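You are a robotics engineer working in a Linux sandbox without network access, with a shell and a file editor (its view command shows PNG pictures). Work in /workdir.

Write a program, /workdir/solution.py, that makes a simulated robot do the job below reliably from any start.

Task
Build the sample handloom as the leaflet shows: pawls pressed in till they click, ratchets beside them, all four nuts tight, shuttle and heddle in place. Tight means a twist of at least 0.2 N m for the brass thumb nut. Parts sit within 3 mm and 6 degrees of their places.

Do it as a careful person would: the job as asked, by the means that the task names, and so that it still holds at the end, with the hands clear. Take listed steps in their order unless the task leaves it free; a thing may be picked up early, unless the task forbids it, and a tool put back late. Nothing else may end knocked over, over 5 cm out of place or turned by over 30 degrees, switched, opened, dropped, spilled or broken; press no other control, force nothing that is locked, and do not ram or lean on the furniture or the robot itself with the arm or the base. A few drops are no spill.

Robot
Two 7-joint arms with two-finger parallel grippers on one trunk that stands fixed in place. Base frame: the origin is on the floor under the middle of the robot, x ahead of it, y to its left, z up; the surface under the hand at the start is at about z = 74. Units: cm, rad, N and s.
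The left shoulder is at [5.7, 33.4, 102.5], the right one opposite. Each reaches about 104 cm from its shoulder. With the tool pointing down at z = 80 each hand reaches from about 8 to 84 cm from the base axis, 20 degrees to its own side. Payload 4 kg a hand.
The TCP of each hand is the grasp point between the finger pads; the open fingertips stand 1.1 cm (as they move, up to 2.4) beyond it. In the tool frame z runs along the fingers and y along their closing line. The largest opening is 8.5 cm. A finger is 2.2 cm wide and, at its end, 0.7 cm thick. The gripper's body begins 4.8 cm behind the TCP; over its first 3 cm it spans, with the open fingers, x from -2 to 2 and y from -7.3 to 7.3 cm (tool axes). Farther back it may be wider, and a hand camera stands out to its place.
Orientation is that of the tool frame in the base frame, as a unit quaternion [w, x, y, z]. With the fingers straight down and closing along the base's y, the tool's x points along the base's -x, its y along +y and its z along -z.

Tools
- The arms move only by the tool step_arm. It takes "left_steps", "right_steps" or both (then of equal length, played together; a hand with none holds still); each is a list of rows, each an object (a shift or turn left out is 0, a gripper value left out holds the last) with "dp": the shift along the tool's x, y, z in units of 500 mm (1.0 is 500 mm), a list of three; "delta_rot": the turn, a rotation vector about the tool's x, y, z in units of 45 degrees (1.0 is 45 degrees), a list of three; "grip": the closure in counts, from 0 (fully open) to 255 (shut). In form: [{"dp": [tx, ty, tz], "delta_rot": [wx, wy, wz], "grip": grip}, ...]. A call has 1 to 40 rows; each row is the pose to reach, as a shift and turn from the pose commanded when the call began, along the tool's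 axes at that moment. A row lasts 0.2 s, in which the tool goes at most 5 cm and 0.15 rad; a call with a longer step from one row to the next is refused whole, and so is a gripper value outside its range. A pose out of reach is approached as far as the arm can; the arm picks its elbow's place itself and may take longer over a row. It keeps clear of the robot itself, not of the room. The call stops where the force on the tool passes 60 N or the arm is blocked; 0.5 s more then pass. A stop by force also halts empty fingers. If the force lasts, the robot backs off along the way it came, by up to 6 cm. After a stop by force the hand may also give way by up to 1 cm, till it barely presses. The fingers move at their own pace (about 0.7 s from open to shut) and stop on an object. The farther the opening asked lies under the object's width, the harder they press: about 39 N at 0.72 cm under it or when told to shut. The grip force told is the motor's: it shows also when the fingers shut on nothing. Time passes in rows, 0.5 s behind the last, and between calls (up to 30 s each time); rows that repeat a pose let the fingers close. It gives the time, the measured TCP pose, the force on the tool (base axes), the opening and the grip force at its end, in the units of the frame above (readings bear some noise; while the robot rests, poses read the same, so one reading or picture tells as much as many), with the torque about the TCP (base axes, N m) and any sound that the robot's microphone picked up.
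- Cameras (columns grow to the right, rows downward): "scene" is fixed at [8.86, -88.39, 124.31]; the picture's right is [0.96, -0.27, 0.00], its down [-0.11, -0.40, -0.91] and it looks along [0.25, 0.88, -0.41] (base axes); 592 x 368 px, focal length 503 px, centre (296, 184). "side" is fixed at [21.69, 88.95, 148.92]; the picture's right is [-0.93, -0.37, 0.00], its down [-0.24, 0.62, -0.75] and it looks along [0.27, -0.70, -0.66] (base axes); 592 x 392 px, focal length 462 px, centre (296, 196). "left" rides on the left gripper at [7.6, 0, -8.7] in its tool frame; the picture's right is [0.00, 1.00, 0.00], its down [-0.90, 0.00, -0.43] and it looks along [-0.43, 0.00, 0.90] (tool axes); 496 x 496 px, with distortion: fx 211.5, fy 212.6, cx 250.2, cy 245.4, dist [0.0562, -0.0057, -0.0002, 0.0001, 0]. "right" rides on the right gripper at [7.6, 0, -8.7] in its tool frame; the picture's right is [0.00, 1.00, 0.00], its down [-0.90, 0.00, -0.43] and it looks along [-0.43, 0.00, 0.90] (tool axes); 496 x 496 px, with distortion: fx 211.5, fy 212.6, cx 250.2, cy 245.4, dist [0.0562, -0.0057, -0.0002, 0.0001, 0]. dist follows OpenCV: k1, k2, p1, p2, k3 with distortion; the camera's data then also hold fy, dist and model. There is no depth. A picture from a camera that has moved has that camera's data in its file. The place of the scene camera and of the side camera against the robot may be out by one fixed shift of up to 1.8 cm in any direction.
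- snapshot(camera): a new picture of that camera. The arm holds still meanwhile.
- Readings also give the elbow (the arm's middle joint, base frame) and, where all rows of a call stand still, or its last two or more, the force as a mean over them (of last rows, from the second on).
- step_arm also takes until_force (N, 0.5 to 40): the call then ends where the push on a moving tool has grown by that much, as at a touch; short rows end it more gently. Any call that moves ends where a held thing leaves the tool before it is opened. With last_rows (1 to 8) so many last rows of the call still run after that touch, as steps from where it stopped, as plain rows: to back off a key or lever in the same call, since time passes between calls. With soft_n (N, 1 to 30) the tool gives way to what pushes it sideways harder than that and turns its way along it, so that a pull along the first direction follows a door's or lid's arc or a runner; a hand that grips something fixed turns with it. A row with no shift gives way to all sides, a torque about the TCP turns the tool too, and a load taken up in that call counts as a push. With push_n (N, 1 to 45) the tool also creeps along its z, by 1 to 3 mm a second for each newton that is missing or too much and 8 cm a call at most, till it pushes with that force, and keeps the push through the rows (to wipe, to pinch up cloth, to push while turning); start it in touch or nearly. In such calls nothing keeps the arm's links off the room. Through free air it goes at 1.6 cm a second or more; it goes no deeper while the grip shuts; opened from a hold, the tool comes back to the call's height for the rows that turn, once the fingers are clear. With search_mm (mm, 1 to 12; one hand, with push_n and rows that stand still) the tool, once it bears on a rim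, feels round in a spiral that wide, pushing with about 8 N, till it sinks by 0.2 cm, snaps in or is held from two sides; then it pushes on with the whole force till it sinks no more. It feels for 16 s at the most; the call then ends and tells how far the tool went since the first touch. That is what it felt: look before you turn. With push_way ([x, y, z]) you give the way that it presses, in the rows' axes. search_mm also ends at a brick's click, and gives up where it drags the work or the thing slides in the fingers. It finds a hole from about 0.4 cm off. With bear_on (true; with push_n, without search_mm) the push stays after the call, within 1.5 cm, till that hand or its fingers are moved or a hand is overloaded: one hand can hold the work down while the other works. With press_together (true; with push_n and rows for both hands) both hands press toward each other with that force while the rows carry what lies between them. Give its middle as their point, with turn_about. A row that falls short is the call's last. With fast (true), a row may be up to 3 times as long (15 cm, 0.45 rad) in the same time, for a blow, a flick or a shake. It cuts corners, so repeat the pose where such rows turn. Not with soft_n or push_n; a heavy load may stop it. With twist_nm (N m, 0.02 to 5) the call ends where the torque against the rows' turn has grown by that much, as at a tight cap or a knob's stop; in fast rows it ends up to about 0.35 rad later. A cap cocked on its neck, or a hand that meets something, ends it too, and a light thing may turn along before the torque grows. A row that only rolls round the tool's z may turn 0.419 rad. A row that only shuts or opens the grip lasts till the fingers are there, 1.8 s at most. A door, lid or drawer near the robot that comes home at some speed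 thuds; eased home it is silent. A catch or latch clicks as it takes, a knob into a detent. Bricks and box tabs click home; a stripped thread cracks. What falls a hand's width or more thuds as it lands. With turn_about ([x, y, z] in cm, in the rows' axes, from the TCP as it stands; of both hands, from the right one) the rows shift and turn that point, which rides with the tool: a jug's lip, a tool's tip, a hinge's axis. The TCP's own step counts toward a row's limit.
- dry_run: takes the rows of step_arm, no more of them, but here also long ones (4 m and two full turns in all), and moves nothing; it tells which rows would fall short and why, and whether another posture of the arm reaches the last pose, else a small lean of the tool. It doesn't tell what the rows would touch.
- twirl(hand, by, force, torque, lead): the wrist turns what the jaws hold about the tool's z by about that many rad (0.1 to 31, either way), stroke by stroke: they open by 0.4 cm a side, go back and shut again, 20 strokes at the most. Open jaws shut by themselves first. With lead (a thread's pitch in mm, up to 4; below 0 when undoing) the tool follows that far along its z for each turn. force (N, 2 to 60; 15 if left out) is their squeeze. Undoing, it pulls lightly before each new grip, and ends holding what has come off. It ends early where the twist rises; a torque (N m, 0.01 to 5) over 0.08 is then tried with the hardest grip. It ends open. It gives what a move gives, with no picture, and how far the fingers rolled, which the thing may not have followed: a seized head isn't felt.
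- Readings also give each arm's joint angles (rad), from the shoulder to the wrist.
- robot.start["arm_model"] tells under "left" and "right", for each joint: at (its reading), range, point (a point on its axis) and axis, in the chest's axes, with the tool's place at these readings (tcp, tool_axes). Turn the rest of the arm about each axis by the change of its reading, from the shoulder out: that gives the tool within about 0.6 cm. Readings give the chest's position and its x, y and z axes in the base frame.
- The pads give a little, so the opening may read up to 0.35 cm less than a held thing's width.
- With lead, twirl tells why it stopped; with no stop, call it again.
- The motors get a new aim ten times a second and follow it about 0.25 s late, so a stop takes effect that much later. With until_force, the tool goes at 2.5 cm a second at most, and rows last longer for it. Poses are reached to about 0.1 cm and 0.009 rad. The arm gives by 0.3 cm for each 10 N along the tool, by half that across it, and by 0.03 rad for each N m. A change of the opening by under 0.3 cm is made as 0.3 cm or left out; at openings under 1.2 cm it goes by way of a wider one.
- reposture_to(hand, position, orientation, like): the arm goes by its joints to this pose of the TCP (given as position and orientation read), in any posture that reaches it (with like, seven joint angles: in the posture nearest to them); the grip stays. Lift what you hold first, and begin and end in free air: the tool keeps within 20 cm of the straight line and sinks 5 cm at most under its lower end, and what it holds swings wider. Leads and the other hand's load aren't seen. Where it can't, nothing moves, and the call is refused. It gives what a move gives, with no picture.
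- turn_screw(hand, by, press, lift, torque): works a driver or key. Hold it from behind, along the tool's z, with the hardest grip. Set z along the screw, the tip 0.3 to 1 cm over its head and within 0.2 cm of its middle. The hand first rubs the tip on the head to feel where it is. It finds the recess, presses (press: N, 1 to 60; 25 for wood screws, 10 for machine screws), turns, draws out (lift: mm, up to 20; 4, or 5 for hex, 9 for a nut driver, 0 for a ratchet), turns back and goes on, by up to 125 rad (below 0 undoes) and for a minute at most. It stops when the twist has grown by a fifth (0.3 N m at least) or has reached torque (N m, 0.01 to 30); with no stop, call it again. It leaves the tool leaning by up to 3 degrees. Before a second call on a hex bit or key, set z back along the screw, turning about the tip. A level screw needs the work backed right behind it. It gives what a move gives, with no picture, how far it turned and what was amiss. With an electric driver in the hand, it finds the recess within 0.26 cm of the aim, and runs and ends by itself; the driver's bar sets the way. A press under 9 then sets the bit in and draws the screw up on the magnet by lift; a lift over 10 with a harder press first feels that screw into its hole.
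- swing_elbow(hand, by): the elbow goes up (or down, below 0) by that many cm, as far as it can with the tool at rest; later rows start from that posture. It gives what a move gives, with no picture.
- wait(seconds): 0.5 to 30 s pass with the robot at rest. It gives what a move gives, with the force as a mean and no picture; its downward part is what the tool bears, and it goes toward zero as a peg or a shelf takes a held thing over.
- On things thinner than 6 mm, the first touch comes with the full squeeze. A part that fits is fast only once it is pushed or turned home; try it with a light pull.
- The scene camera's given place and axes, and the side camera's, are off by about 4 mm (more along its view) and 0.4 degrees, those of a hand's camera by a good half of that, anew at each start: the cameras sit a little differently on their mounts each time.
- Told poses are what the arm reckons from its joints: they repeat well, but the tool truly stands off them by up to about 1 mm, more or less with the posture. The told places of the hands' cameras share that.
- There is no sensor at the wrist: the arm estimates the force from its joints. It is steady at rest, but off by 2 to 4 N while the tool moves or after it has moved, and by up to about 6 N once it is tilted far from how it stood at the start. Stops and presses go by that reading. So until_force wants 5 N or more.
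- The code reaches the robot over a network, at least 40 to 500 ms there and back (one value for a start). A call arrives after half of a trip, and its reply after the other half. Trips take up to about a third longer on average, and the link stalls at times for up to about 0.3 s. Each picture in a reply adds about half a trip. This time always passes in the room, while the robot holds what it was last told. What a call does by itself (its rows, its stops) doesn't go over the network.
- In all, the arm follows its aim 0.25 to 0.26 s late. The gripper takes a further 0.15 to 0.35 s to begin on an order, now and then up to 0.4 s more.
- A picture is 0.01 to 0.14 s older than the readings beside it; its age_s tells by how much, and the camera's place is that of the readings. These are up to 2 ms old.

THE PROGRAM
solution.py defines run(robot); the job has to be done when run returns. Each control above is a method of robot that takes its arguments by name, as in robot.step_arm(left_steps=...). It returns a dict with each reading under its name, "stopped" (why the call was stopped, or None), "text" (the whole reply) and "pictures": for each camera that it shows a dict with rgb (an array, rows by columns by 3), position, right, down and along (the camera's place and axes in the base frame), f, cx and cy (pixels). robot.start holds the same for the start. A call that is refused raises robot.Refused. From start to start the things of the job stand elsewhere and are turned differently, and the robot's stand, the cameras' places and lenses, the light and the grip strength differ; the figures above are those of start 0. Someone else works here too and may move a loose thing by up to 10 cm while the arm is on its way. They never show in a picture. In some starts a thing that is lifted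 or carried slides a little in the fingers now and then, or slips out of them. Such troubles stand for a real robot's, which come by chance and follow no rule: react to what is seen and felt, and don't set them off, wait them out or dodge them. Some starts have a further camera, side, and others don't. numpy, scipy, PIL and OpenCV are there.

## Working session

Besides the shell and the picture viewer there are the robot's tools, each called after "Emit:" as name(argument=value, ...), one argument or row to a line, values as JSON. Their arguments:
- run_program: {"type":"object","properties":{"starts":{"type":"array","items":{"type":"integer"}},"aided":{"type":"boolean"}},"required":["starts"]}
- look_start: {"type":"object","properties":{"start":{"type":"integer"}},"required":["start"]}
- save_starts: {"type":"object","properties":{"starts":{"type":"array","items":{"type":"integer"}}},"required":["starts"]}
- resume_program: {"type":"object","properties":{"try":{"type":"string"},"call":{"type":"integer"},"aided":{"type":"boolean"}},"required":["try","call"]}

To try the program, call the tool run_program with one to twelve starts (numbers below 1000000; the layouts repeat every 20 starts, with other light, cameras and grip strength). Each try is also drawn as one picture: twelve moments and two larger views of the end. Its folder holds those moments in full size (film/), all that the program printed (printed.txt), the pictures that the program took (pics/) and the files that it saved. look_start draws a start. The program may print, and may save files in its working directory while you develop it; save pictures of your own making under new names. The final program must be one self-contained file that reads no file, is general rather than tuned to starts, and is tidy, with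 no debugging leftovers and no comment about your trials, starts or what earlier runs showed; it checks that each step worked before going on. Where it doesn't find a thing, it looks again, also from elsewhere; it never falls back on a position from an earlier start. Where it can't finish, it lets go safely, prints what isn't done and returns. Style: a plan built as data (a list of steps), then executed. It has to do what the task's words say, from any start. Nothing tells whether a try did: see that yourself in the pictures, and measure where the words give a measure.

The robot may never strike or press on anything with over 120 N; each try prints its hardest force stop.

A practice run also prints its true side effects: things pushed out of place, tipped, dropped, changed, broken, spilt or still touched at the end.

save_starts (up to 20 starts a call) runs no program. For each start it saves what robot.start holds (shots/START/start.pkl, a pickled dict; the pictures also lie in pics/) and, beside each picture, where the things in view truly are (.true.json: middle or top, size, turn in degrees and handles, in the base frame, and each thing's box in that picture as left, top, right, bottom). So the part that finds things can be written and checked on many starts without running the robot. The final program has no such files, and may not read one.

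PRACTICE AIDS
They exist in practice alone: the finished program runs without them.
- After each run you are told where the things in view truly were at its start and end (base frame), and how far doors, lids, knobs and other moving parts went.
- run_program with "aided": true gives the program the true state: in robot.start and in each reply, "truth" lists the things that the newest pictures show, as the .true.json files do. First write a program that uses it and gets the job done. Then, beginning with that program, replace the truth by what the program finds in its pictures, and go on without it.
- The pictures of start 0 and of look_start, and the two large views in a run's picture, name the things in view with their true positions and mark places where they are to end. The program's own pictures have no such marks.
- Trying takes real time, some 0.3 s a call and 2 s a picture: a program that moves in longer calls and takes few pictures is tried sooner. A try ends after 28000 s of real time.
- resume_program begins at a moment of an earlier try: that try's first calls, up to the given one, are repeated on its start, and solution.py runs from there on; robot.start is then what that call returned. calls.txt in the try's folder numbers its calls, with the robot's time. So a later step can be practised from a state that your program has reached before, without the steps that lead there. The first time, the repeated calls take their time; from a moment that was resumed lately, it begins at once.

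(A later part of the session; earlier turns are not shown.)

```bash
cd /workdir; cat src/d_arm.py src/e_kinds.py
```

```text
# ---------------------------------------------------------------- arms

class Trouble(Exception):
    """A step did not go as meant."""


class Slipped(Trouble):
    """A part has left the fingers before its time."""


class Unfinished(Exception):
    """The job cannot go on."""


DOWN = turn(Y, 180)
CAMERA = shift(7.574, 0, -8.765) @ turn(Z, 90) @ turn(X, -25.48)
WRIST_POINT = (0, 0, -30.95)
WIDE = 8.5


class Kinematics:
    """One arm's joints, from the model that the robot gives."""

    def __init__(self, model, chest, side):
        self.zero, self.limits = np.array(model["at"]), np.array(model["range"])
        self.points = apply(chest, model["point"])
        self.axes = unit(np.array(model["axis"])) @ chest[:3, :3].T
        self.tool = chest @ frame(model["tcp"], *model["tool_axes"][1:])
        self.side, self.shoulder = side, self.points[1]

    def forward(self, q):
        """The tool's pose and the points and axes of the joints."""
        R, p, points, axes = np.eye(3), np.zeros(3), [], []
        for point, axis, angle in zip(self.points, self.axes, q - self.zero):
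            points.append(R @ point + p)
            axes.append(R @ axis)
            R = R @ cv2.Rodrigues(axis * angle)[0]
            p = points[-1] - R @ point
        T = shift(p)
        T[:3, :3] = R
        return T @ self.tool, np.array(points), np.array(axes)

    def solve(self, T, q, rounds=30, elbow=None):
        """The joints nearest to q that reach T, with the third joint held at elbow if that is given."""
        q = np.array(q, float)
        free = np.ones(7)
        if elbow is not None:
            q[2], free[2] = elbow, 0
        for _ in range(rounds):
            now, points, axes = self.forward(q)
            error = np.r_[now[:3, :3] @ cv2.Rodrigues(now[:3, :3].T @ T[:3, :3])[0][:, 0], (T - now)[:3, 3] / 30]
            if norm(error) < 2e-3:
                return q
            J = np.r_[axes.T, np.cross(axes, now[:3, 3] - points).T / 30] * free
            step = J.T @ np.linalg.solve(J @ J.T + 1e-3 * np.eye(6), error)
            q += step * min(1, 0.6 / norm(step))
            q[3] = max(q[3], 0.1)
        return None

    def margin(self, q):
        """How far the joints are from their limits and from a stretched arm, in rad."""
        return -1 if q is None else min((q - self.limits[:, 0]).min(), (self.limits[:, 1] - q).min(), q[3] - 0.12)

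    def spans(self, T):
        """Whether the arm is long enough for a tool pose, and the hand then clear of the other shoulder."""
        ends = apply(T, (WRIST_POINT, (0, 0, 0)))
        apart = norm((ends - self.shoulder * (1, -1, 1))[:, :2], axis=1).min()
        return 26 < norm(ends[0] - self.shoulder) < 73.2 and apart > 30

    def posture(self, T, wanted=0.15):
        """Easy joint angles for a tool pose, elbow up and a little out; None if it is out of reach."""
        if not self.spans(T):
            return None
        wrist = apply(T, WRIST_POINT) - self.shoulder
        bearing = np.arctan2(wrist[1], wrist[0]) * -self.side
        for elbow in (-0.6, -1.1, 0.0, -1.6):
            q = self.solve(T, (bearing - 0.1, 0.8, elbow, 1.4, 0.4, 1.2, 0.0), elbow=elbow)
            if q is not None:
                q = (q + np.pi) % (2 * np.pi) - np.pi
                if self.margin(q) > wanted:
                    return q
        return None

    def track(self, poses, q):
        """The joints at the end of a path and the least margin on the way."""
        least = 9
        for T in poses:
            q = self.solve(T, q, 10)
            least = min(least, self.margin(q))
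            if q is None:
                break
        return q, least


def between(A, B, step_cm, step_deg=7.5):
    """Poses from just after A up to B."""
    distance, angle = gap(A, B)
    count = max(1, int(np.ceil(max(distance / step_cm, angle / step_deg))))
    return [blend(A, B, k / count) for k in range(1, count + 1)]


def lean_of(T):
    """The least turn that takes a tool from straight down to the way it points, as a rotation vector."""
    return unit(np.cross(-Z, T[:3, 2])) * np.radians(tilt_of(-T[:3, 2]))


class Hand:
    """One arm with its gripper and camera, and the latest readings of them."""

    def __init__(self, robot, name):
        self.robot, self.name, self.side = robot, name, 1 if name == "left" else -1
        start = robot.start
        chest = frame(start["chest position"], *start["chest axes"][1:])
        self.arm = Kinematics(start["arm_model"][name], chest, self.side)
        self.mount = np.eye(4)
        self.offsets, self.bias, self.clicked = [np.zeros(3)], np.zeros(3), False
        self.read(start)

    def read(self, reply):
        """Takes a reply's readings. The position is brought into line with the camera's told place."""
        w, x, y, z = reply[self.name + "_orientation"]
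        self.told = shift(reply[self.name + "_position"]) @ spin(Rotation.from_quat([x, y, z, w]).as_rotvec())
        self.pose = shift(np.median(self.offsets[-12:], axis=0) + self.bias) @ self.told
        self.joints = np.array(reply[self.name + "_joint angles"])
        self.opening = reply[self.name + "_grip_width"]
        self.force = np.array(reply[self.name + "_wrist_force"])
        self.clicked |= any(sound in reply.get("text", "").partition("heard")[2] for sound in ("snap", "click"))
        self.reply = reply

    def look(self):
        view = View(self.robot.snapshot(camera=self.name)["pictures"][self.name], self.mount)
        self.offsets.append((view.told @ inv(CAMERA) - self.told)[:3, 3])
        view.told[:3, 3] += self.bias
        self.pose = view.told @ inv(CAMERA)
        view.blockers = gripper(self.opening).moved(self.pose)
        return view

    def correct(self, step, views):
        """Shifts this arm's reckoning of the room, also in the pictures that it has taken."""
        self.bias = self.bias + step
        for T in [self.pose] + [view.told for view in views]:
            T[:3, 3] += step

    def call(self, control, **arguments):
        self.read(getattr(self.robot, control)(hand=self.name, **arguments))
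        return self.reply

    def play(self, poses, opening=None, **options):
        """Takes the tool through the poses, one a row. Returns why it was stopped, or None."""
        for first in range(0, len(poses), 40):
            rows = [{"dp": list(apply(inv(self.pose), T[:3, 3]) / 50),
                     "delta_rot": list(rotvec_between(self.pose, T) / (np.pi / 4))} for T in poses[first:first + 40]]
            if opening is not None:
                rows[0]["grip"] = int(np.clip(round(255 * (1 - opening / WIDE)), 0, 255))
            self.read(self.robot.step_arm(**{self.name + "_steps": rows}, **options))
            if self.reply["stopped"] or gap(self.pose, poses[first:first + 40][-1])[0] > 0.8:
                return self.reply["stopped"] or "fell short"
        return None

    def move(self, T, step_cm=4.0, **options):
        return self.play(between(self.pose, T, step_cm), **options)

    def stay(self, rows=1, opening=None, **options):
        return self.play([self.pose] * rows, opening, **options)

    def grip(self, opening):
        self.stay(1, opening)

    def press(self, force, rows=5, **options):
        """Pushes straight down with a force, whichever way the tool points."""
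        self.stay(rows, push_n=force, push_way=list(-self.pose[2, :3]), **options)

    def reposture(self, T, joints):
        x, y, z, w = Rotation.from_matrix(T[:3, :3]).as_quat()
        self.call("reposture_to", position=list(T[:3, 3]), orientation=[w, x, y, z], like=list(joints))

    def crossing(self, start, goal, joints):
        """A path round the shoulder to the goal, turning the way that the wrist allows."""
        hub = self.arm.shoulder[:2]
        a, b = (complex(*(T[:2, 3] - hub)) for T in (start, goal))
        sweep = np.angle(b / a)
        change = goal[:3, :3] @ start[:3, :3].T
        yaw = np.arctan2(change[1, 0] - change[0, 1], change[0, 0] + change[1, 1])
        by_joints = -self.side * (joints - self.joints)[[0, 2, 4, 6]] @ (1, -0.7, 0.7, 1)
        yaw += 2 * np.pi * round((by_joints - yaw) / (2 * np.pi))
        lean, final = (spin(lean_of(T)) for T in (start, goal))
        level, aim = inv(lean) @ start, inv(final) @ goal
        rest = (spin(-yaw * Z) @ aim @ inv(level))[:2, 0]
        yaw += np.arctan2(rest[1], rest[0])
        length = np.hypot(abs(abs(b) - abs(a)) + abs(sweep) * max(abs(a), abs(b)), goal[2, 3] - start[2, 3])
        count = int(max(length / 4, (abs(yaw) + norm(rotvec_between(lean, final))) / 0.13)) + 1
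        path = []
        for share in np.arange(1, count + 1) / count:
            T = blend(lean, final, share) @ spin(share * yaw * Z) @ level
            point = (abs(a) + share * (abs(b) - abs(a))) * np.exp(1j * (np.angle(a) + share * sweep))
            T[:3, 3] = hub[0] + point.real, hub[1] + point.imag, start[2, 3] + share * (goal[2, 3] - start[2, 3])
            path.append(T)
        return path


# ---------------------------------------------------------------- the kinds of part

@dataclass
class Hold:
    """A way to take a part: the point between the pads, the line they close on, how far the tips may pass it."""
    point: tuple
    axis: np.ndarray
    width: float
    bites: tuple
    cost: float = 0.0


@dataclass(eq=False)
class Kind:
    """Twins are the turns that leave a part as it was, flips those that only leave it looking much the same.

    Rests are the ways it may lie, the right way up first. The core is what has the materials' colours.
    The entry is how far over its seat it first meets the loom.
    """
    name: str
    shape: Shape
    materials: dict
    twins: list
    flips: list
    rests: list
    holds: list
    entry: float = 0.0
    core: Solids = None

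    def __post_init__(self):
        core = self.core or self.shape.solids
        points = np.random.default_rng(0).uniform(self.shape.skin.min(0) - 1.2, self.shape.skin.max(0) + 1.2, (9000, 3))
        distance = core.distance(points)
        self.inside, self.around = points[distance < -0.1][:100], points[(distance > 0.45) & (distance < 1.1)][:160]
        self.outward = unit(np.column_stack([core.distance(self.around + 0.1 * axis) - core.distance(self.around)
                                             for axis in (X, Y, Z)]))
        self.ups = np.array([(rest @ twin)[2, :3] for rest in self.rests for twin in self.twins])
        self.small = self.shape.size < 10

    def tidied(self, T):
        """The same pose, with a round part spun so that its frame lies as level as it can."""
        if self.shape is BEAM:
            return frame(T[:3, 3], T[:3, 1], Z - T[2, 1] * T[:3, 1])
        if self.shape is NUT:
            axis = T[:3, 2] * np.copysign(1, T[2, 2])
            return frame(T[:3, 3], np.cross(Z, axis) if tilt_of(axis) > 0.5 else Y, axis)
        return T


def turns(axis, step):
    return [turn(axis, angle) for angle in range(0, 360, step)]


def either_end_up(poses):
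    return poses + [turn(X, 180) @ T for T in poses]


SAME = [np.eye(4)]
HALF_TURNS = SAME + [turn(axis, 180) for axis in (Z, X, Y)]
ANY_FACE = SAME + [turn(X, 90), turn(X, -90), turn(Y, 90), turn(Y, -90), turn(X, 180)]
DARK = {"dark wood": 1, "pale wood": 0.04}

BASES = Kind("base", BASE, {"pale wood": 1, "brass": 0.5}, SAME, HALF_TURNS[:2], SAME,
             [Hold((-9.75, 1, -0.8), X, 5.5, (0.3,))], core=BASE.solids[~BASE.solids.is_rod])
PAWLS = Kind("pawl", PAWL, {"red": 1, "orange": 0.3}, either_end_up(turns(Z, 90)), turns(Z, 30)[:3], ANY_FACE[:2],
             [Hold((0, 0, 1.7), Y, 1.2, (0.9, 0.3, -0.1, -0.4))], 1.1)
CHEEKS = Kind("cheek", CHEEK, {"red wood": 1, "red": 0.8, "orange": 0.6, "dark wood": 0.5, "pale wood": 0.15},
              turns(Z, 180), HALF_TURNS[::2], ANY_FACE[:3],
              [Hold((0, 0, 1.5), Y, 2.0, (1.4, 0.8, 0.3)), Hold((4.6, 0, 0.5), Y, 2.0, (1.2,), 3),
               Hold((7.3, 0, 0.5), Y, 2.0, (1.2,), 6), Hold((0, 0, 0), Z, 5.0, (0.6,), 4)], 8.2)
CLOTH_BEAMS, WARP_BEAMS = (Kind(name, BEAM, {material: 1}, turns(Y, 10), HALF_TURNS[:2], SAME,
                                [Hold((0, -2, 0), X, 3.05, (0.9,))], 1.6, rod(Y, 8.6, 1.53))
                           for name, material in (("cloth beam", "green"), ("warp beam", "cream")))
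BEARINGS = Kind("bearing block", BEARING, DARK, SAME, HALF_TURNS, ANY_FACE,
                [Hold((-1.5, 0, 0), Y, 2.0, (0.35, 0, -0.3)), Hold((-2.1, 0, 0), Y, 2.0, (0.35, 0), 0.4),
                 Hold((0, 0, 0), Y, 2.0, (0.35, 0, -0.3), 1), Hold((1.6, 0, 0), Y, 2.0, (0.35, 0), 1.5),
                 Hold((0, 0, 0), X, 5.8, (0.35, 0, -0.3), 3)], 3.2)
NUTS = Kind("thumb nut", NUT, {"brass": 1}, either_end_up(turns(Z, 30)),
            SAME + [turn(axis, 50 * s) for axis in (X, Y) for s in SIDES], ANY_FACE[:2],
            [Hold((0, 0, 0), Y, 2.56, (0.3, 0, -0.3))], 1.8)
POSTS = Kind("heddle block", POST, DARK, SAME, [shift(0, 0, 0.65) @ T @ shift(0, 0, -0.65) for T in HALF_TURNS], ANY_FACE,
             [Hold((0, 0, 1.1), X, 3.6, (0.6, 0.2, -0.2)), Hold((0, 0, 1.1), Y, 2.0, (0.6, 0.2), 0.7),
              Hold((0, 0, -0.2), X, 3.6, (0.6, 0.2), 1), Hold((0, 0, 0), Z, 5.4, (0.6, 0.2), 2)], 1.3)
SHUTTLES = Kind("shuttle", SHUTTLE, {"orange": 1, "red wood": 0.5, "red": 0.5}, turns(Z, 180), SAME, SAME,
                [Hold((0, 0, 0), X, 2.6, (0.55, 0.3))], 0.6, box(0.95, 10, 0.5))
HEDDLES = Kind("heddle", HEDDLE, {"grey": 1, "cream": 1, "dark wood": 0.6, "pale wood": 0.15}, turns(Z, 180), SAME, SAME,
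               [Hold((0, 0, 3.7), X, 1.2, (0.7,))], 3.4, box(0.5, 10.15, 3))
```

```bash
cd /workdir; cat src/f_find.py src/g_bench.py
```

```text
# ---------------------------------------------------------------- finding things

# Each material against the tray's felt: mean and spread of log green, log red/green and log blue/green.
MATERIALS = {
    "felt": [((0, 0, 0), (0.3, 0.07, 0.05)), ((-0.7, -0.08, -0.03), (0.3, 0.1, 0.07))],
    "pale wood": [((1.1, -0.27, -0.46), (0.25, 0.05, 0.06)), ((0.6, -0.2, -0.52), (0.35, 0.06, 0.09))],
    "dark wood": [((0.35, -0.22, -0.27), (0.3, 0.09, 0.08)), ((-0.25, -0.12, -0.38), (0.4, 0.1, 0.11))],
    "red wood": [((0.5, 0.1, -0.7), (0.3, 0.08, 0.16)), ((-0.25, 0.12, -0.72), (0.35, 0.1, 0.17))],
    "brass": [((0.6, -0.22, -0.88), (0.45, 0.1, 0.14)), ((1.5, -0.45, -0.6), (0.25, 0.1, 0.2))],
    "cream": [((1.2, -0.39, -0.26), (0.25, 0.04, 0.04))],
    "green": [((0.7, -1.1, -0.25), (0.35, 0.12, 0.06))],
    "orange": [((0.25, 0.42, -0.9), (0.25, 0.1, 0.16))],
    "red": [((-0.3, 0.7, -0.38), (0.35, 0.16, 0.12))],
    "grey": [((-0.3, -0.45, -0.1), (0.6, 0.1, 0.08)), ((1.3, -0.48, -0.12), (0.4, 0.07, 0.07))],
}


def material_map(view, materials):
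    """How likely each pixel is to show one of the materials, which come with weights."""
    r, g, b = np.moveaxis(view.smooth, 2, 0)
    if view.likelihoods is None:
        felt = view.smooth[(b > 0.85 * g) & (r > 1.5 * g) & (r < 2.6 * g) & (g > 20)]
        felt = np.median(np.r_[felt, np.tile((90, 48, 51), (200, 1))], axis=0)
        red, green, blue = np.moveaxis(np.log((view.smooth + 8) / np.float32(felt + 8)), 2, 0)
        odds = {}
        for name, modes in MATERIALS.items():
            odds[name] = 0
            for mean, spread in modes:
                off = [(tone - m) / s for tone, m, s in zip((green, red - green, blue - green), mean, spread)]
                off[1] = np.where(r > 246, np.maximum(off[1], 0), off[1])
                odds[name] += (1 + sum(o * o for o in off) / 5) ** -4 / float(np.prod(spread) * len(modes))
        total = sum(odds.values())
        view.likelihoods = {name: np.float16(odd / total) for name, odd in odds.items()}
    return sum(weight * np.float32(view.likelihoods[name]) for name, weight in materials.items())


def placed(poses, points):
    return points @ poses[:, :3, :3].transpose(0, 2, 1) + poses[:, None, :3, 3]


class Hull:
    """The places in a region that have a kind's colours in all pictures that show them."""

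    def __init__(self, kind, views, region, solids):
        self.step = 0.4 if kind.small else 0.55
        self.low, high = np.array(region, float)
        axes = [np.arange(a, b, self.step, dtype=np.float32) for a, b in zip(self.low, high)]
        self.filled = np.zeros([len(axis) + 2 for axis in axes], np.float32)
        points = np.stack(np.meshgrid(*axes, indexing="ij"), -1).reshape(-1, 3)
        maps = [material_map(view, kind.materials) for view in views]
        votes = [np.float32((image > 0.3) - 1.5 * (view.likelihoods["felt"] > 0.9)) for view, image in zip(views, maps)]
        kept, values = [], []
        for batch in np.array_split(points, len(points) // 20000 + 1):
            batch = batch[sum(view.sample(view.project(batch), vote) for view, vote in zip(views, votes)) > 1.2]
            total, seen = np.zeros((2, len(batch)))
            for view, image in zip(views, maps):
                shows = view.shows(batch, solids)
                total += shows * np.log(0.12 + view.sample(view.project(batch), image))
                seen += shows
            value = np.clip(np.exp(total / np.maximum(seen, 1)) - 0.12, 0, 1) * seen ** 2 / (seen ** 2 + 1)
            kept.append(batch[value > 0.08])
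            values.append(value[value > 0.08])
        self.points = np.concatenate(kept)
        self.filled.flat[self.cells(self.points)] = np.concatenate(values)

    def cells(self, points):
        index = ((points - self.low) / self.step + 1.5).astype(int)
        return np.ravel_multi_index(np.moveaxis(index, -1, 0), self.filled.shape, mode="clip")

    def at(self, points):
        return self.filled.ravel()[self.cells(points)]

    def score(self, kind, poses):
        """How well the kind fills the hull in each pose, lying low, and leaves none of it at its sides."""
        inside = placed(poses, kind.inside)
        beside = np.abs(poses[:, 2, :3] @ kind.outward.T) < 0.7
        left_over = (self.at(placed(poses, kind.around)) * beside).sum(1) / beside.sum(1)
        raised = np.clip(inside[..., 2].min(1) - TABLE_Z - BOARD_THICK - 0.3, 0, 1.5)
        return self.at(inside).mean(1) - 0.8 * left_over - 0.1 * kind.small * raised

    def best_pose(self, kind, rest, chance, near=None):
        """The best score and level pose, from random tries that are improved round by round."""
        weights = np.float64(self.at(self.points)) ** 3
        if near is not None:
            weights *= np.exp(-(norm(self.points - near, axis=1) / 2) ** 2)
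        count, size = 1000 if near is not None else 3000, kind.shape.size
        poses = np.tile(rest, (count, 1, 1))
        poses[:, :3, :3] = Rotation.from_euler("z", chance.uniform(0, 7, (count, 1))).as_matrix() @ rest[:3, :3]
        poses[:, :3, 3] = (chance.choice(self.points, count, p=weights / weights.sum())
                           - np.einsum("nij,nj->ni", poses[:, :3, :3], chance.choice(kind.inside, count)))
        for keep, spread in zip((50, 30, 20, 10, 6, 3, 2), np.geomspace(0.3 * size + 0.3, 0.2, 7)):
            scores = self.score(kind, poses).reshape(count, -1)
            best = np.argsort(-scores.max(1))[:keep]
            poses = np.repeat(poses.reshape(count, -1, 4, 4)[best, scores.argmax(1)[best]], 400 // keep, axis=0)
            steps = chance.normal(0, spread, (len(poses), 4)) * chance.random((len(poses), 4)) ** 2
            steps[::400 // keep], count = 0, keep
            poses[:, :3, :3] = Rotation.from_euler("z", 1.5 * steps[:, 3:] / size).as_matrix() @ poses[:, :3, :3]
            poses[:, :3, 3] += steps[:, :3]
        scores = self.score(kind, poses)
        return scores.max(), poses[scores.argmax()]

    def erase(self, kind, pose):
        """Empties the hull round a part and for a little way over it."""
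        solids = kind.shape.solids.moved(pose)
        inside = np.min([solids.distance(self.points - lift * Z) for lift in (0, 1, 2)], axis=0) < 0.6
        self.filled.flat[self.cells(self.points[inside])] = 0
        self.points = self.points[~inside]


def clearest(views, shape, T, solids, count=5):
    """The pictures that show most of a shape."""
    skin = apply(T, shape.skin[::len(shape.skin) // 40 + 1])
    merits = np.array([view.shows(skin, solids).mean() / norm(view.eye - T[:3, 3]) for view in views])
    return [views[i] for i in np.argsort(-merits)[:count] if merits[i] >= 0.4 * merits.max()]


def levelled(kind, T):
    """The nearest pose in which the kind lies as it would on a level top, and how far off that is."""
    up = T[:3, :3] @ kind.ups[np.argmax(kind.ups @ T[2, :3])]
    return nudged(T, np.r_[unit(np.cross(up, Z)) * np.radians(tilt_of(up)), 0, 0, 0]), tilt_of(up)


def settle(kind, views, guesses, solids, filling=lambda T: 0):
    """The best fit from several guesses, their look-alike turns, and jolts of the best so far while it is poor."""
    fits = []

    def attempt(guess, hold=leeway(10, 1), reaches=(6, 4, 3, 2)):
        fit = fit_pose(views, kind.shape, guess, solids, hold, reaches)
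        fit.merit = fit.support + 0.4 * filling(fit.pose) + 0.02 * (tilt_of(fit.pose[:3, 2]) < 30)
        fits.append(fit)
        return fit

    def best():
        return max(fits, key=lambda fit: fit.merit)

    for guess in guesses:
        attempt(guess, leeway((2, 2, 15), 1))
    jolts = [shift(0.7 * s * axis) for axis in (X, Y, Z) for s in SIDES]
    jolts += [turn(axis, 28 * s) for axis in (X, Y, Z) for s in SIDES if kind.small]
    for _ in range(5):
        before = best()
        for flip in kind.flips:
            attempt(before.pose @ flip)
        if best().merit > before.merit + 0.04:
            continue
        if best().support > 0.68:
            break
        middle = best().pose
        for jolt in jolts:
            attempt(middle @ jolt)
        if best().merit < before.merit + 0.025:
            break
    level, off = levelled(kind, best().pose)
    if off < 12:
        attempt(level, leeway((0.1, 0.1, 15), 1), (4, 3, 2, 2)).merit += 0.03
    return best()


def hunt(wanted, views, region, solids):
    """Finds parts of one colour in a region, given as its lowest and highest corner. Wanted lists their kinds."""
    hull, chance = Hull(wanted[0], views, region, solids), np.random.default_rng(len(views))
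    wanted, found = list(wanted), []
    for _ in range(len(wanted) + 4):
        if not wanted or len(hull.points) < 20:
            break
        kinds = list(dict.fromkeys(wanted))
        score, pose, kind = max(((*hull.best_pose(kind, kind.rests[0], chance), kind) for kind in kinds), key=lambda o: o[0])
        if score < 0.03:
            break
        near = solids.near(pose[:3, 3], 30)
        clear, options = clearest(views, kind.shape, pose, near), []
        for other in [kind] + [other for other in kinds if other is not kind]:
            rated = [hull.best_pose(other, rest, chance, pose[:3, 3]) for rest in other.rests] if other.small else [(score, pose)]
            guesses = [T for value, T in rated if value > max(value for value, _ in rated) - 0.3]
            guesses += [shift(0, 0, TABLE_Z + 0.5 - apply(T, other.shape.skin)[:, 2].min()) @ T for T in guesses]
            options.append((other, settle(other, clear, guesses, near, lambda T: hull.score(other, T[None])[0])))
            if DEBUG: fit = options[-1][1]; print('    ', other.name, ypr(pose), '%.2f ->' % score, ypr(fit.pose), '%.2f %.2f' % (fit.merit, fit.support), fit.count)  #dbg
            if options[-1][1].support > 0.6:
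                break
        other, fit = max(options, key=lambda option: option[1].merit)
        if fit.support > 0.42 and fit.merit > fit.support + 0.04:
            kind, pose = other, fit.pose
            wanted.remove(kind)
            found.append((kind, fit))
            solids = solids + kind.shape.solids.moved(pose)
        hull.erase(kind, pose)
    return found
DEBUG=False  #dbg


# ---------------------------------------------------------------- the bench and moving over it

@dataclass(eq=False)
class Part:
    kind: Kind
    pose: np.ndarray
    handled: bool = False
    troubles: int = 0

    def solids(self):
        return self.kind.shape.solids.moved(self.pose)


class Bench:
    """What is known to stand on the table, and the two hands that work over it."""

    def __init__(self, robot):
        self.hands = [Hand(robot, "left"), Hand(robot, "right")]
        self.tray = self.base = None
        self.loose, self.built = [], []
        self.working = list(self.hands)
        self.trying, self.failed = None, []

    def fixtures(self):
        if self.tray is None:
            return box((15, 150), 120, (TABLE_Z - 10, TABLE_Z + 12))
        return (TABLE + BOARD + HOLDERS + LEAFLET + RAGS).moved(self.tray)

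    def loom(self):
        """The base with all that is built on it, as one shape."""
        return Shape.joined([(BASE, np.eye(4))] + [(part.kind.shape, part.pose) for part in self.built])

    def solids(self, *left_out, with_loom=True):
        out = self.fixtures() + union(part.solids() for part in self.loose if part not in left_out)
        if with_loom and self.base is not None:
            out += (BASE.solids + union(part.solids() for part in self.built if part not in left_out)).moved(self.base)
        return out

    def call_on(self, hand):
        """Sends the other hand to its resting place."""
        for other in self.hands:
            if other is not hand and other in self.working:
                self.rest(other)
        self.working = [hand]

    def rest(self, hand):
        self.travel(hand, shift(14, 69 * hand.side, 103) @ turn(Z, 90 * hand.side) @ DOWN)

    def route(self, hand, goal, opening, solids, load):
        """The lowest clear way to the goal that the joints can follow, in three legs: up, across and down."""
        joints = hand.arm.posture(goal, 0.05)
        if joints is None:
            raise Trouble(f"the {hand.name} hand cannot reach that far")
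        points, extra = hand_skin(round(min(max(opening, hand.opening), WIDE), 1))
        points, extra = np.r_[points, load], np.r_[extra, np.zeros(len(load))]

        def room(T):
            return solids.room(apply(T, points), extra)

        for wanted in (1.5, 0.5):
            clear = None
            for z, draw_in in itertools.product(np.arange(min(goal[2, 3], hand.pose[2, 3]), 114, 2.0), (0, 4, 9)):
                start, end = (self.over(hand, T, z, draw_in) for T in (hand.pose, goal))
                across = hand.crossing(start, end, joints)
                if any(room(T) < wanted for T in across[::-1] + [start]):
                    continue
                legs = between(hand.pose, start, 2), across, between(end, goal, 2.5)
                path = sum(legs, [])
                if draw_in and any(room(T) < min(wanted, room(goal), room(hand.pose)) - 0.1 for T in path):
                    continue
                if hand.arm.track(path, hand.joints)[1] > 0.03:
                    return legs, joints
                clear = z if clear is None else clear
                if z > clear + 6:
                    break
        return None, joints

    @staticmethod
    def over(hand, T, z, draw_in):
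        """A pose raised to at least z, and drawn in towards the middle of the arm's reach."""
        out = apply(T, WRIST_POINT)[:2] - hand.arm.shoulder[:2]
        return shift(*(unit(out) * draw_in * np.sign(45 - norm(out))), 0) @ at_height(T, max(z, T[2, 3]))

    def travel(self, hand, goal, opening=None, carrying=None):
        """Takes the tool to the goal. What it carries is a part with its pose in the tool's frame."""
        load = np.zeros((0, 3)) if carrying is None else apply(carrying.pose, carrying.kind.shape.skin)
        for _ in range(3):
            legs, joints = self.route(hand, goal, opening or hand.opening, self.solids(), load)
            for leg in legs or ():
                if leg is not legs[1] and len(leg) == 1 and gap(hand.pose, leg[0])[0] < 0.15:
                    continue
                stopped = hand.play(leg, opening if leg is legs[1] else None)
                if carrying is not None and hand.opening < carrying.width - 0.5:
                    raise Slipped(f"a {carrying.kind.name} slipped out of the {hand.name} hand")
                if "force" in (stopped or ""):
                    raise Trouble(f"the {hand.name} arm met something on its way")
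                if stopped:
                    break
            if legs and not stopped and gap(hand.pose, goal)[1] < 2:
                return
            self.unwind(hand, goal, joints)
        raise Trouble(f"the {hand.name} arm finds no way")

    def unwind(self, hand, goal, joints):
        """Goes by the joints, high over the bench, where no straight way suits the wrist."""
        start, end = (self.over(hand, T, 102, 10) for T in (hand.pose, goal))
        hand.move(self.over(hand, hand.pose, 92, 1))
        hand.move(start)
        like = hand.arm.solve(end, joints)
        try:
            hand.reposture(end, joints if like is None else like)
        except hand.robot.Refused as refusal:
            raise Trouble(f"the {hand.name} arm cannot change its posture") from refusal

    def lookout(self, hand, target, distance, apart_from=(), near=None, sight=None, slant=15):
        """A tool pose whose camera has a clear sight of the target, from another side than the given eyes."""
        solids = self.solids()
        near = hand.pose if near is None else near
        now = hand.arm.posture(near, 0)
        points, extra = hand_skin(round(hand.opening, 1))
        aim = CAMERA[:3, :3] @ unit(np.array([0, -0.12, 1]))
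        options = []
        for yaw, pitch, roll, farther in itertools.product(range(0, 360, 30), (-35, -18, 0, 18), (-24, 0, 24), (0, 5, 11)):
            T = turn(Z, yaw) @ turn(Y, -pitch) @ turn(X, roll) @ DOWN
            ray = T[:3, :3] @ aim
            T[:3, 3] = target - (distance + farther) * ray - T[:3, :3] @ CAMERA[:3, 3]
            spread = min([np.degrees(norm(ray - unit(target - eye))) for eye in apart_from] + [32])
            cost = gap(near, T)[1] / 60 + abs(tilt_of(-ray) - slant) / 15 + farther / 6 + (32 - spread) / 6
            options.append((cost, T))
        best = None
        for cost, T in sorted(options, key=lambda option: option[0]):
            if best is not None and cost > best[0]:
                break
            joints = hand.arm.posture(T, 0.25)
            if joints is None or solids.room(apply(T, points), extra) < 1.5:
                continue
            around = target + np.array([(1, 1, 0.7), (1, -1, 0.7), (-1, 1, 0.7), (-1, -1, 0.7)])
            cost += 4 * (sight or solids).hides(around, apply(T, CAMERA[:3, 3])).mean()
            cost += 0 if now is None else abs(joints - now).max() / 3
            if best is None or cost < best[0]:
                best = cost, T
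        if best is None:
            raise Trouble(f"the {hand.name} hand cannot get a sight of that place")
        return best[1]

    def look_at(self, hand, target, distance, **options):
        self.call_on(hand)
        self.travel(hand, self.lookout(hand, np.asarray(target, float), distance, **options))
        return hand.look()
```

```bash
cd /workdir; cat src/h_plan.py
```

```text
# ---------------------------------------------------------------- choosing grasps

STANDOFF = 4.0
LET_GO = 0.8
NEVER = 1e3


@dataclass(eq=False)
class Grasp:
    """The tool's pose in a held part's frame, and the poses from which closing the fingers leads to it."""
    hold: Hold
    tool: np.ndarray
    approaches: np.ndarray
    cost: float


@functools.lru_cache(None)
def grasps_of(kind):
    """All grasps of a kind in which only the pads meet it."""
    out = []
    for hold in kind.holds:
        points, extra = hand_skin(round(hold.width + LET_GO, 1))
        pivot = shift(0, 0, finger_tip(hold.width) - 0.7)
        for side, around, (rank, bite) in itertools.product(SIDES, turns(hold.axis, 15), enumerate(hold.bites)):
            way = around[:3, :3] @ np.roll(hold.axis, 1)
            tool = frame(hold.point + way * (bite - finger_tip(hold.width)), side * hold.axis, way)
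            if kind.shape.solids.room(apply(tool, points), extra) > 0.15:
                askew = [tool @ pivot @ turn(X, 10 * s) @ inv(pivot) for s in SIDES if kind is not BASES]
                askew = [T for T in askew if kind.shape.solids.room(apply(T, points), extra) > 0.08]
                out.append(Grasp(hold, tool, np.array([tool] + askew), hold.cost + 0.4 * rank))
    return out


@dataclass
class Move:
    """One hand's carrying of a part from its start to its end pose."""
    cost: float
    hand: Hand = None
    grasp: Grasp = None
    start: np.ndarray = None
    approach: np.ndarray = None
    opening: float = 0.0
    end: np.ndarray = None


def leaning(tools, easy, most):
    """The cost of each tool pose's lean from straight down."""
    lean = np.degrees(np.arccos(np.clip(-tools[:, 2, 2], -1, 1)))
    return np.where(lean < most, (lean / easy) ** 1.5, NEVER)


def turning(tools, T):
    """The turn from T to each tool pose, in half turns."""
    return np.arccos(np.clip((np.einsum("nij,ij->n", tools[:, :3, :3], T[:3, :3]) - 1) / 2, -1, 1)) / np.pi


class Planner:
    """Finds the easiest move of one part among the things that stand round it."""

    def __init__(self, bench, part, *ignored):
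        self.bench, self.part, self.solids = bench, part, bench.solids(part, *ignored)
        self.known = {}

    def strain(self, hand, T, rise):
        """The cost for an arm of holding the tool here, and of coming down to it."""
        joints = hand.arm.posture(T, 0.08)
        if joints is None or hand.arm.posture(shift(0, 0, rise + 0.5) @ T, 0.08) is None:
            return NEVER
        failed = sum(who is hand and gap(T, before)[0] < 2 and gap(T, before)[1] < 20 for who, before in self.bench.failed)
        return 3 * max(0, 0.7 - joints[3]) + 2 * max(0, 0.4 - hand.arm.margin(joints)) + 1.5 * failed

    def crowding(self, T, opening):
        """The cost of how near the open hand comes to other things, here and on its way in."""
        points, extra = hand_skin(round(opening, 1))
        room = self.solids.room(apply(T, points[::7]), extra[::7], 0.5)
        for back in (0, 2, STANDOFF):
            if room < 0.06:
                break
            room = min(room, self.solids.room(apply(T @ shift(0, 0, -back), points), extra, 0.5))
        return NEVER if room < 0.06 else 8 * max(0, 0.33 - room)

    def stance(self, hand, T, openings, rise):
        """The cost of a tool pose with the best of the openings, and that opening."""
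        if not hand.arm.spans(T):
            return NEVER, None
        key = np.round(T + 1e-4, 2).tobytes(), openings, rise
            self.known[key] = min((self.crowding(T, opening) + 0.3 * rank, opening) for rank, opening in enumerate(openings))
        cost, opening = self.known[key]
        if cost < NEVER and (hand, key) not in self.known:
            self.known[hand, key] = cost + self.strain(hand, T, rise)
        return self.known.get((hand, key), NEVER), opening

    def easiest(self, hand, tools, costs, openings, rise, limit):
        """Which of the tool poses is cheapest, given what each costs at the least."""
        best = limit, None, None
        for i in np.argsort(costs):
            if costs[i] >= best[0] - 0.05:
                break
            cost, opening = self.stance(hand, tools[i], openings, rise)
            if costs[i] + cost < best[0]:
                best = costs[i] + cost, i, opening
        return best

    def best_move(self, ends=None, end_costs=0, entry=0, easy=30, most=56, limit=25):
        """The cheapest move to one of the end poses, where the tool may lean easily and at most by so many degrees.

        Without end poses, the cheapest way just to take the part.
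        """
        kind, best = self.part.kind, Move(limit)
        if ends is not None and not len(ends):
            return best
        starts, options = self.part.pose @ np.array(kind.twins), []
        for grasp in grasps_of(kind):
            picks = (starts[None] @ grasp.approaches[:, None]).reshape(-1, 4, 4)
            first = leaning(picks, 30, 62) + 1.5 * (np.arange(len(picks)) >= len(starts))
            second = np.zeros(1) if ends is None else leaning(ends @ grasp.tool, easy, most) + end_costs
            options.append((grasp.cost + first.min() + second.min(), grasp, picks, first, second))
        for least, grasp, picks, first, second in sorted(options, key=lambda option: option[0]):
            if least >= best.cost - 0.05:
                break
            width = grasp.hold.width
            for hand in self.bench.hands:
                spent = grasp.cost + 0.4 * (hand not in self.bench.working)
                cost, i, opening = self.easiest(hand, picks, first + 0.3 * turning(picks, hand.pose),
                                                (width + 1.4, width + 0.8), STANDOFF, best.cost - spent - second.min())
                if i is None:
                    continue
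                way, twin = divmod(i, len(starts))
                move = Move(spent + cost, hand, grasp, starts[twin], grasp.approaches[way], opening)
                if ends is not None:
                    puts = ends @ grasp.tool
                    cost, j, _ = self.easiest(hand, puts, second + 0.8 * turning(puts, picks[i]),
                                              (width + LET_GO,), entry + 1.5, best.cost - move.cost)
                    if j is None:
                        continue
                    move.cost, move.end = move.cost + cost, ends[j]
                best = move
        return best

    def can_take(self):
        return self.best_move().hand is not None

    def to_seat(self, seat, limit=25):
        kind = self.part.kind
        if kind is NUTS and tilt_of(self.part.pose[:3, 2]) > 2:
            return Move(NEVER)
        return self.best_move(seat @ np.array(kind.twins), 0, kind.entry, 15, 2 if kind is NUTS else 56, limit)

    def resting_places(self, bound_for, rests, keep_off=0):
        """Free poses on the felt that the hands at the part and at its goal can both reach, with their costs."""
        kind, tray, here = self.part.kind, self.bench.tray, self.part.pose[:3, 3]
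        spots = apply(tray, [(x, y, -BASE_THICK) for x in np.arange(-18, 12, 1.5) for y in np.arange(-42, 40, 2.0)])
        things = self.solids[self.solids.halves[:, :2].min(1) < 15]
        free = things.distance(spots + 0.5 * Z)
        costs = np.maximum(0, 5 - free) / 5 + np.maximum(0, 12 - things.distance(spots + 7 * Z)) / 8
        costs += (norm(spots - here, axis=1) + norm(spots - bound_for, axis=1)) / 120
        for point, weight in ((here, 0.05), (bound_for, 0.3)):
            shoulder = min((hand.arm.shoulder for hand in self.bench.hands), key=lambda at: norm(at - point))
            costs += weight * np.maximum(0, np.abs(norm((spots - shoulder)[:, :2], axis=1) - 48) - 17)
        for _, before in self.bench.failed:
            costs += 1.5 * (norm((spots - before[:3, 3])[:, :2], axis=1) < 4)
        ends, end_costs, taken = [], [], []
        for i in np.argsort(costs):
            if free[i] < 2 or norm(spots[i] - here) < keep_off or any(norm(spots[i] - other) < 6 for other in taken):
                continue
            count = len(ends)
            for around, (rest, cost) in itertools.product(turns(Z, 30), rests):
                T = tray @ around @ rest
                T[:3, 3] = spots[i] - Z * (kind.shape.skin @ T[2, :3]).min()
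                skin = apply(T, kind.shape.skin)
                if things.room(skin) > 1 and BOARD.moved(tray).distance(skin * (1, 1, 0) + Z * (TABLE_Z + 0.4)).max() < -0.39:
                    ends.append(T)
                    end_costs.append(costs[i] + cost)
            if len(ends) > count:
                taken.append(spots[i])
            if len(taken) == 9:
                break
        return np.array(ends), np.array(end_costs) - min(end_costs, default=0)

    def to_felt(self, seat):
        """A move that sets the part down the right way up, or else so that a next move can do that."""
        kind, tilt = self.part.kind, tilt_of(self.part.pose[:3, 2])
        rests = [(np.eye(4), 0)]
        if kind is NUTS:
            rests += [(turn(Y, angle), abs(angle) / 15) for angle in (-30, -15, 15, 30)]
        elif tilt > 125:
            rests += [(rest, 2) for rest in kind.rests[1:5]]
        elif tilt > 55 and not self.part.handled:
            rests += [(levelled(kind, shift(-self.part.pose[:3, 3]) @ self.part.pose)[0], 5)]
        ends, costs = self.resting_places(seat[:3, 3], rests)
        best = Move(NEVER)
        for tried in range(60):
            move = self.best_move(ends, costs, 1)
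            if move.hand is None or move.cost >= best.cost or tried > 5 and best.hand is not None:
                break
            then = Planner(self.bench, Part(kind, kind.tidied(levelled(kind, move.end)[0])), self.part)
            onward = then.to_seat(seat, 14)
            if onward.hand is None and tilt_of(then.part.pose[:3, 2]) > 55:
                onward = then.best_move(*then.resting_places(seat[:3, 3], rests[:1]), 1)
                onward.cost += 5
            if onward.hand is not None:
                move.cost += onward.cost
                best = min(best, move, key=lambda option: option.cost)
            costs = costs + [NEVER * np.allclose(end, move.end) for end in ends]
        return best

    def out_of_the_way(self):
        return self.best_move(*self.resting_places(self.part.pose[:3, 3], [(np.eye(4), 0)], 9), 1)
```

```bash
cd /workdir; sed -n 1,290p src/i_build.py
```

```text
# ---------------------------------------------------------------- building

# Where to look for the base, as tool positions; then where each hand looks over the tray, and for what.
OVERVIEWS = (((42, -12), (58, -12), (54, 6), (42, 10)), ((34, -26), (50, -28), (62, -2), (34, 0)))
SWEEPS = {"right": ((-15, -12), (-10, -28), (-12, -43), (2, -43), (14, -43), (8, -26)),
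          "left": ((-17, 19), (-17, 36), (-4, 42), (-3, 20), (12, 22), (16, 40), (4, 34))}
GROUPS = {"right": ([CLOTH_BEAMS], [WARP_BEAMS], [SHUTTLES], [PAWLS] * 2, [NUTS] * 4),
          "left": ([HEDDLES], [CHEEKS] * 2, [BEARINGS] * 4 + [POSTS] * 2)}
SURE = 0.55


@dataclass(eq=False)
class Held(Part):
    """A part in the fingers, with its pose in the tool's frame."""
    width: float = 0.0


@dataclass
class Step:
    """One part to put in: its seat in the base's frame, how far over it the part slides, and what takes it home."""
    name: str
    kind: Kind
    seat: np.ndarray
    stands_off: float = 0.0
    finish: object = None


class Builder(Bench):
    """Finds the parts and puts them together."""

    def __init__(self, robot):
        super().__init__(robot)
        self.held = self.holder = None

    # -- finding

    def find_base(self):
        hand, views = self.hands[1], []
        self.call_on(hand)
        for spots in OVERVIEWS:
            for x, y in spots:
                self.travel(hand, shift(x, y, 101) @ turn(Z, -20) @ DOWN, WIDE)
                views.append(hand.look())
            for _, fit in hunt([BASES], views, ((20, -45, TABLE_Z + BOARD_THICK), (90, 40, BASE_Z + 0.1)), Solids()):
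                if fit.support > SURE:
                    self.base = at_height(levelled(BASES, fit.pose)[0], BASE_Z)
                    self.tray = self.base.copy()
                    return
        raise Trouble("the base is not to be seen")

    def calibrate(self, hand, first):
        """Measures the hand's camera against the base, and brings the hand's reckoning into line with it."""
        views, middle = [], self.base[:3, 3]
        for attempt in range(2):
            for yaw in (0, 60, 120, 170):
                near = at_height(shift(middle), 95) @ turn(Z, hand.side * (yaw + 30 * attempt)) @ DOWN
                views.append(self.look_at(hand, middle, 30, apart_from=[view.eye for view in views], near=near, slant=22))
            seen = fit_mount(views, BASE, self.base, Solids(), 0.05)
            DBG('calibrated', hand.name, ypr(seen), ypr(hand.mount), rate_pose(views, BASE, seen).support)  #dbg
            if rate_pose(views, BASE, seen).support > SURE:
                if first:
                    self.base = at_height(levelled(BASES, seen)[0], BASE_Z)
                    self.tray = self.base.copy()
                hand.correct(self.base[:3, 3] - seen[:3, 3], views)
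                return views
            views, hand.mount[:] = [], np.eye(4)
        raise Trouble(f"the {hand.name} camera does not show the base clearly")

    def region(self, kind, middle, half):
        """The lowest and highest corner of the space round a point in which a part may lie."""
        corners = apply(self.tray, [(x, y, 0) for x in (-23, 28) for y in (-58, 56)])
        low, high = np.maximum(corners.min(0), middle - half), np.minimum(corners.max(0), middle + half)
        on_loom = bool(self.built) and norm((middle - self.base[:3, 3])[:2]) < 25
        return (*low[:2], TABLE_Z), (*high[:2], TABLE_Z + (11.5 if on_loom or kind is HEDDLES else 8))

    def sweep(self, hand, slant, offset=0):
        spots = apply(self.tray, [(x + offset, y, -1) for x, y in SWEEPS[hand.name]])
        return [self.look_at(hand, spot, 28, slant=slant) for spot in spots]

    def collect(self, wanted, views, middle, half):
        """Adds the parts found to the loose ones, and strikes them off the wanted kinds."""
        for kind, fit in hunt(wanted, views, self.region(wanted[0], middle, half), self.solids()):
            self.loose.append(Part(kind, kind.tidied(fit.pose)))
            wanted.remove(kind)
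            DBG('found', kind.name, ypr(self.loose[-1].pose), fit.support)  #dbg

    def search_tray(self, groups):
        """Looks over the whole tray from new sides till the groups of parts are all found."""
        for slant, offset in ((22, -3), (12, 4)):
            if any(groups):
                views = [view for hand in self.hands for view in self.sweep(hand, slant, offset)]
                views += [self.look_at(self.working[0], apply(self.base, (x, 0, 0)), 28) for x in (-14, 2)]
                for wanted in filter(None, groups):
                    self.collect(wanted, views, self.tray[:3, 3], 60)

    def survey(self):
        self.find_base()
        groups = []
        for hand in self.hands[::-1]:
            views = self.calibrate(hand, first=not groups) + self.sweep(hand, 8)
            for wanted in map(list, GROUPS[hand.name]):
                self.collect(wanted, views, apply(self.tray, (0, 30 * hand.side, 0)), np.array((30, 28, 0)))
                groups.append(wanted)
        self.search_tray(groups)

    def examine(self, hand, part, near):
        """Fits a loose part from close by. Returns the pictures, or None if it had to be sought elsewhere."""
        kind, middle, views = part.kind, part.pose[:3, 3].copy(), []
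        others = self.solids(part)
        for slant in (25, 20, 30):
            views.append(self.look_at(hand, middle, 20 if kind.small else 24, apart_from=[view.eye for view in views],
                                      near=near, slant=slant, sight=others))
            if len(views) > 1:
                fit = settle(kind, views, [part.pose], others.near(middle, 30))
                DBG('examined', kind.name, ypr(kind.tidied(fit.pose)), fit.support, len(views))  #dbg
                if fit.support > (SURE if len(views) > 2 else 0.64) and gap(fit.pose, part.pose)[0] < 2:
                    part.pose = kind.tidied(fit.pose)
                    return views
        self.loose.remove(part)
        wanted, count = [kind], len(self.loose)
        self.collect(wanted, views, middle, 6 + kind.shape.size)
        if not wanted and gap(self.loose[-1].pose, part.pose)[0] < 2.5:
            part.pose = self.loose.pop().pose
            self.loose.insert(count, part)
            return views
        self.seek(wanted, hand, middle)
        return None

    def seek(self, wanted, hand, middle):
        """Looks for a missing part round where it was, and then all over the tray."""
        if wanted:
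            spots = [middle * (1, 1, 0) + Z * BASE_Z + 7 * T[:3, 0] for T in turns(Z, 90)]
            views = [self.look_at(hand, spot, 29, slant=12) for spot in spots]
            self.collect(wanted, views, middle, 14 + wanted[0].shape.size)
        self.search_tray([wanted])
        if wanted:
            raise Trouble(f"a {wanted[0].name} is not to be found")

    def refit_base(self, views, in_front):
        """Follows the loom, which slides easily on the felt."""
        loom, others = self.loom(), self.solids(with_loom=False) + in_front
        fits = []
        for step in [np.zeros(3)] + [0.8 * T[:3, 0] for T in turns(Z, 60)]:
            fits.append(fit_pose(views, loom, shift(step) @ self.base, others, ON_BASE_LEVEL, (8, 5, 4, 3, 2, 2)))
            if fits[-1].support > SURE:
                break
        best = max(fits, key=lambda fit: fit.support)
        DBG('  base', ypr(best.pose)[:4], 'by', ypr(inv(self.base) @ best.pose)[[0, 1, 3]], best.support, best.count)  #dbg
        if best.support < 0.42:
            raise Trouble("the loom is not where it was")
        self.base = best.pose

    def find_loom(self):
        """Fits the loom afresh from farther off."""
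        hand, views = self.nearest_hand(self.base[:3, 3]), []
        for _ in range(3):
            views.append(self.look_at(hand, self.base[:3, 3], 30, apart_from=[view.eye for view in views]))
        try:
            self.refit_base(views, Solids())
        except Trouble:
            for _, fit in hunt([BASES], views, self.region(BASES, self.base[:3, 3], 28), self.solids(with_loom=False)):
                self.base = at_height(levelled(BASES, fit.pose)[0], BASE_Z)
            self.refit_base(views, Solids())

    def nearest_hand(self, point):
        return min(self.hands, key=lambda hand: norm(hand.arm.shoulder - point))

    # -- taking and setting down

    def take(self, part, move, views):
        """Looks once more from just over the part, closes on it and keeps it as the held one."""
        hand, kind, hold = move.hand, part.kind, move.grasp.hold
        self.call_on(hand)
        self.travel(hand, move.start @ move.approach @ shift(0, 0, -STANDOFF), move.opening)
        view, others = hand.look(), self.solids(part)
        level = levelled(kind, move.start)[1] < 1
        fit = fit_pose(views + [view], kind.shape, move.start, others, leeway((0.02, 0.02, 5) if level else 3, 0.3), (4, 3, 2, 2))
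        last = rate_pose([view], kind.shape, fit.pose, others)
        DBG('  take', hand.name, ypr(fit.pose), 'by', ypr(inv(move.start) @ fit.pose), fit.support, last.support, last.count)  #dbg
        if last.support < 0.33:
            raise Trouble(f"the {kind.name} is no longer where it was")
        tool = fit.pose @ move.approach
        hand.move(tool @ shift(0, 0, -STANDOFF + 0.5))
        hand.move(tool, 0.6, until_force=9)
        if gap(hand.pose, tool)[0] > 0.35:
            raise Trouble(f"the fingers do not get round the {kind.name}")
        pose = inv(hand.pose) @ fit.pose
        hand.grip(0)
        if abs(hand.opening - hold.width) > 0.35:
            hand.grip(move.opening)
            raise Trouble(f"the {kind.name} is not squarely between the fingers")
        self.loose.remove(part)
        self.held, self.holder = Held(kind, squared(pose, hold), width=hold.width), hand
        DBG('  held', hand.opening, ypr(move.grasp.tool @ self.held.pose))  #dbg

    def check_hold(self, view):
        """Measures the part in the fingers, where it can only have slid along the pads."""
        hand, held = self.holder, self.held
        shape, T, others = held.kind.shape, hand.pose @ held.pose, self.solids()
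        still = fit_pose([view], shape, T, others, leeway(0.1, (0.02, 0.005, 0.01), hand.pose), (3, 2, 2))
        sliding, slid = leeway((0.05, 8, 0.05), (0.5, 0.01, 0.5), hand.pose), still
        jolts = [shift(0.4 * s * axis) for axis in (X, Z) for s in SIDES] + [turn(Y, angle) for angle in (-15, -6, 6, 15)]
        pivot = hand.pose @ shift(0, 0, 1.5)
        for jolt in SAME + (jolts if still.support < SURE else []):
            fit = fit_pose([view], shape, pivot @ jolt @ inv(pivot) @ T, others, sliding, (10, 7, 5, 3, 2, 2))
            slid = max(slid, fit, key=lambda fit: fit.support)
        best = slid if slid.support > still.support + 0.12 else still
        DBG('  in hand', *((ypr(inv(hand.pose) @ f.pose @ inv(T) @ hand.pose), f.support) for f in (still, slid)), still.count)  #dbg
        held.pose = inv(hand.pose) @ best.pose
        return gap(T, best.pose)

    def tool_for(self, pose, rise=0.0):
        return shift(0, 0, rise) @ pose @ inv(self.held.pose)

    def height_over(self, pose):
        return (self.holder.pose @ self.held.pose)[2, 3] - pose[2, 3]

    def lower(self, pose, force):
        """Takes the held part straight down till it bears on something."""
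        self.holder.move(self.tool_for(pose, -0.5), 0.3, until_force=force)
        self.still_held()

    def still_held(self):
        if self.holder.opening < self.held.width - 0.5:
            raise Slipped(f"a {self.held.kind.name} slipped out of the {self.holder.name} hand")

    def let_go(self):
        """Opens the fingers and draws back. Returns the part as it then lies."""
        hand, part = self.holder, Part(self.held.kind, self.holder.pose @ self.held.pose)
        hand.grip(self.held.width + LET_GO)
        self.held = None
        hand.move(hand.pose @ shift(0, 0, -STANDOFF), 1.5)
        return part

    def set_down(self, end):
        hand = self.holder
        self.travel(hand, self.tool_for(end, 2.5), carrying=self.held)
        self.check_hold(hand.look())
        hand.move(self.tool_for(end, 1.2), 1.5)
        self.lower(end, 6)
        DBG('  set down', ypr(end), self.height_over(end))  #dbg
        if self.height_over(end) > 0.6:
            raise Trouble("something is in the way on the felt")
        part = self.let_go()
        part.pose = part.kind.tidied(levelled(part.kind, part.pose)[0])
        part.handled = True
        self.loose.append(part)

    # -- putting in

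    def put_in(self, step, seat):
        """Brings the held part over its seat, aims by the camera, and lets it down into it."""
        hand, kind = self.holder, step.kind
        self.travel(hand, self.tool_for(self.base @ seat, kind.entry + 1.5), carrying=self.held)
        for attempt in range(3):
            view = hand.look()
            distance, angle = self.check_hold(view)
            if distance > 0.8 or angle > 12:
                raise Trouble(f"the {kind.name} has slid too far in the fingers")
            self.refit_base([view], self.held.kind.shape.solids.moved(hand.pose @ self.held.pose))
            goal = self.base @ seat
            hand.move(self.tool_for(goal, kind.entry + 0.6), 1.5)
            hand.move(self.tool_for(goal, kind.entry + 0.4))
            self.lower(shift(0, 0, step.stands_off) @ goal, 7)
            DBG('  lowered', ypr(inv(goal) @ hand.pose @ self.held.pose), hand.force)  #dbg
            for _ in range(3):
                before = self.height_over(goal)
                if before < step.stands_off + 0.25:
                    return
                hand.press(8, 3, search_mm=3 + attempt)
                self.still_held()
                DBG('  searched', ypr(inv(goal) @ hand.pose @ self.held.pose), brief(hand.reply)[:150])  #dbg
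                if self.height_over(goal) > before - 0.3:
                    break
            if self.height_over(goal) < step.stands_off + 0.25:
                return
            hand.move(shift(0, 0, kind.entry + 1.5 - self.height_over(goal)) @ hand.pose, 1.0)
            self.still_held()
        raise Trouble(f"the {step.name} does not go in")

    def press_home(self, step):
        """Presses a pawl till it clicks: first in the grip, then with the shut fingers on its top."""
        hand, top = self.holder, self.base @ step.seat @ shift(0, 0, 3)
        if not hand.clicked and tilt_of(-hand.pose[:3, 2]) < 5:
            hand.press(30)
        part = self.let_go()
        DBG('  clicked', hand.clicked, ypr(inv(self.base @ step.seat) @ part.pose))  #dbg
        if not hand.clicked:
```

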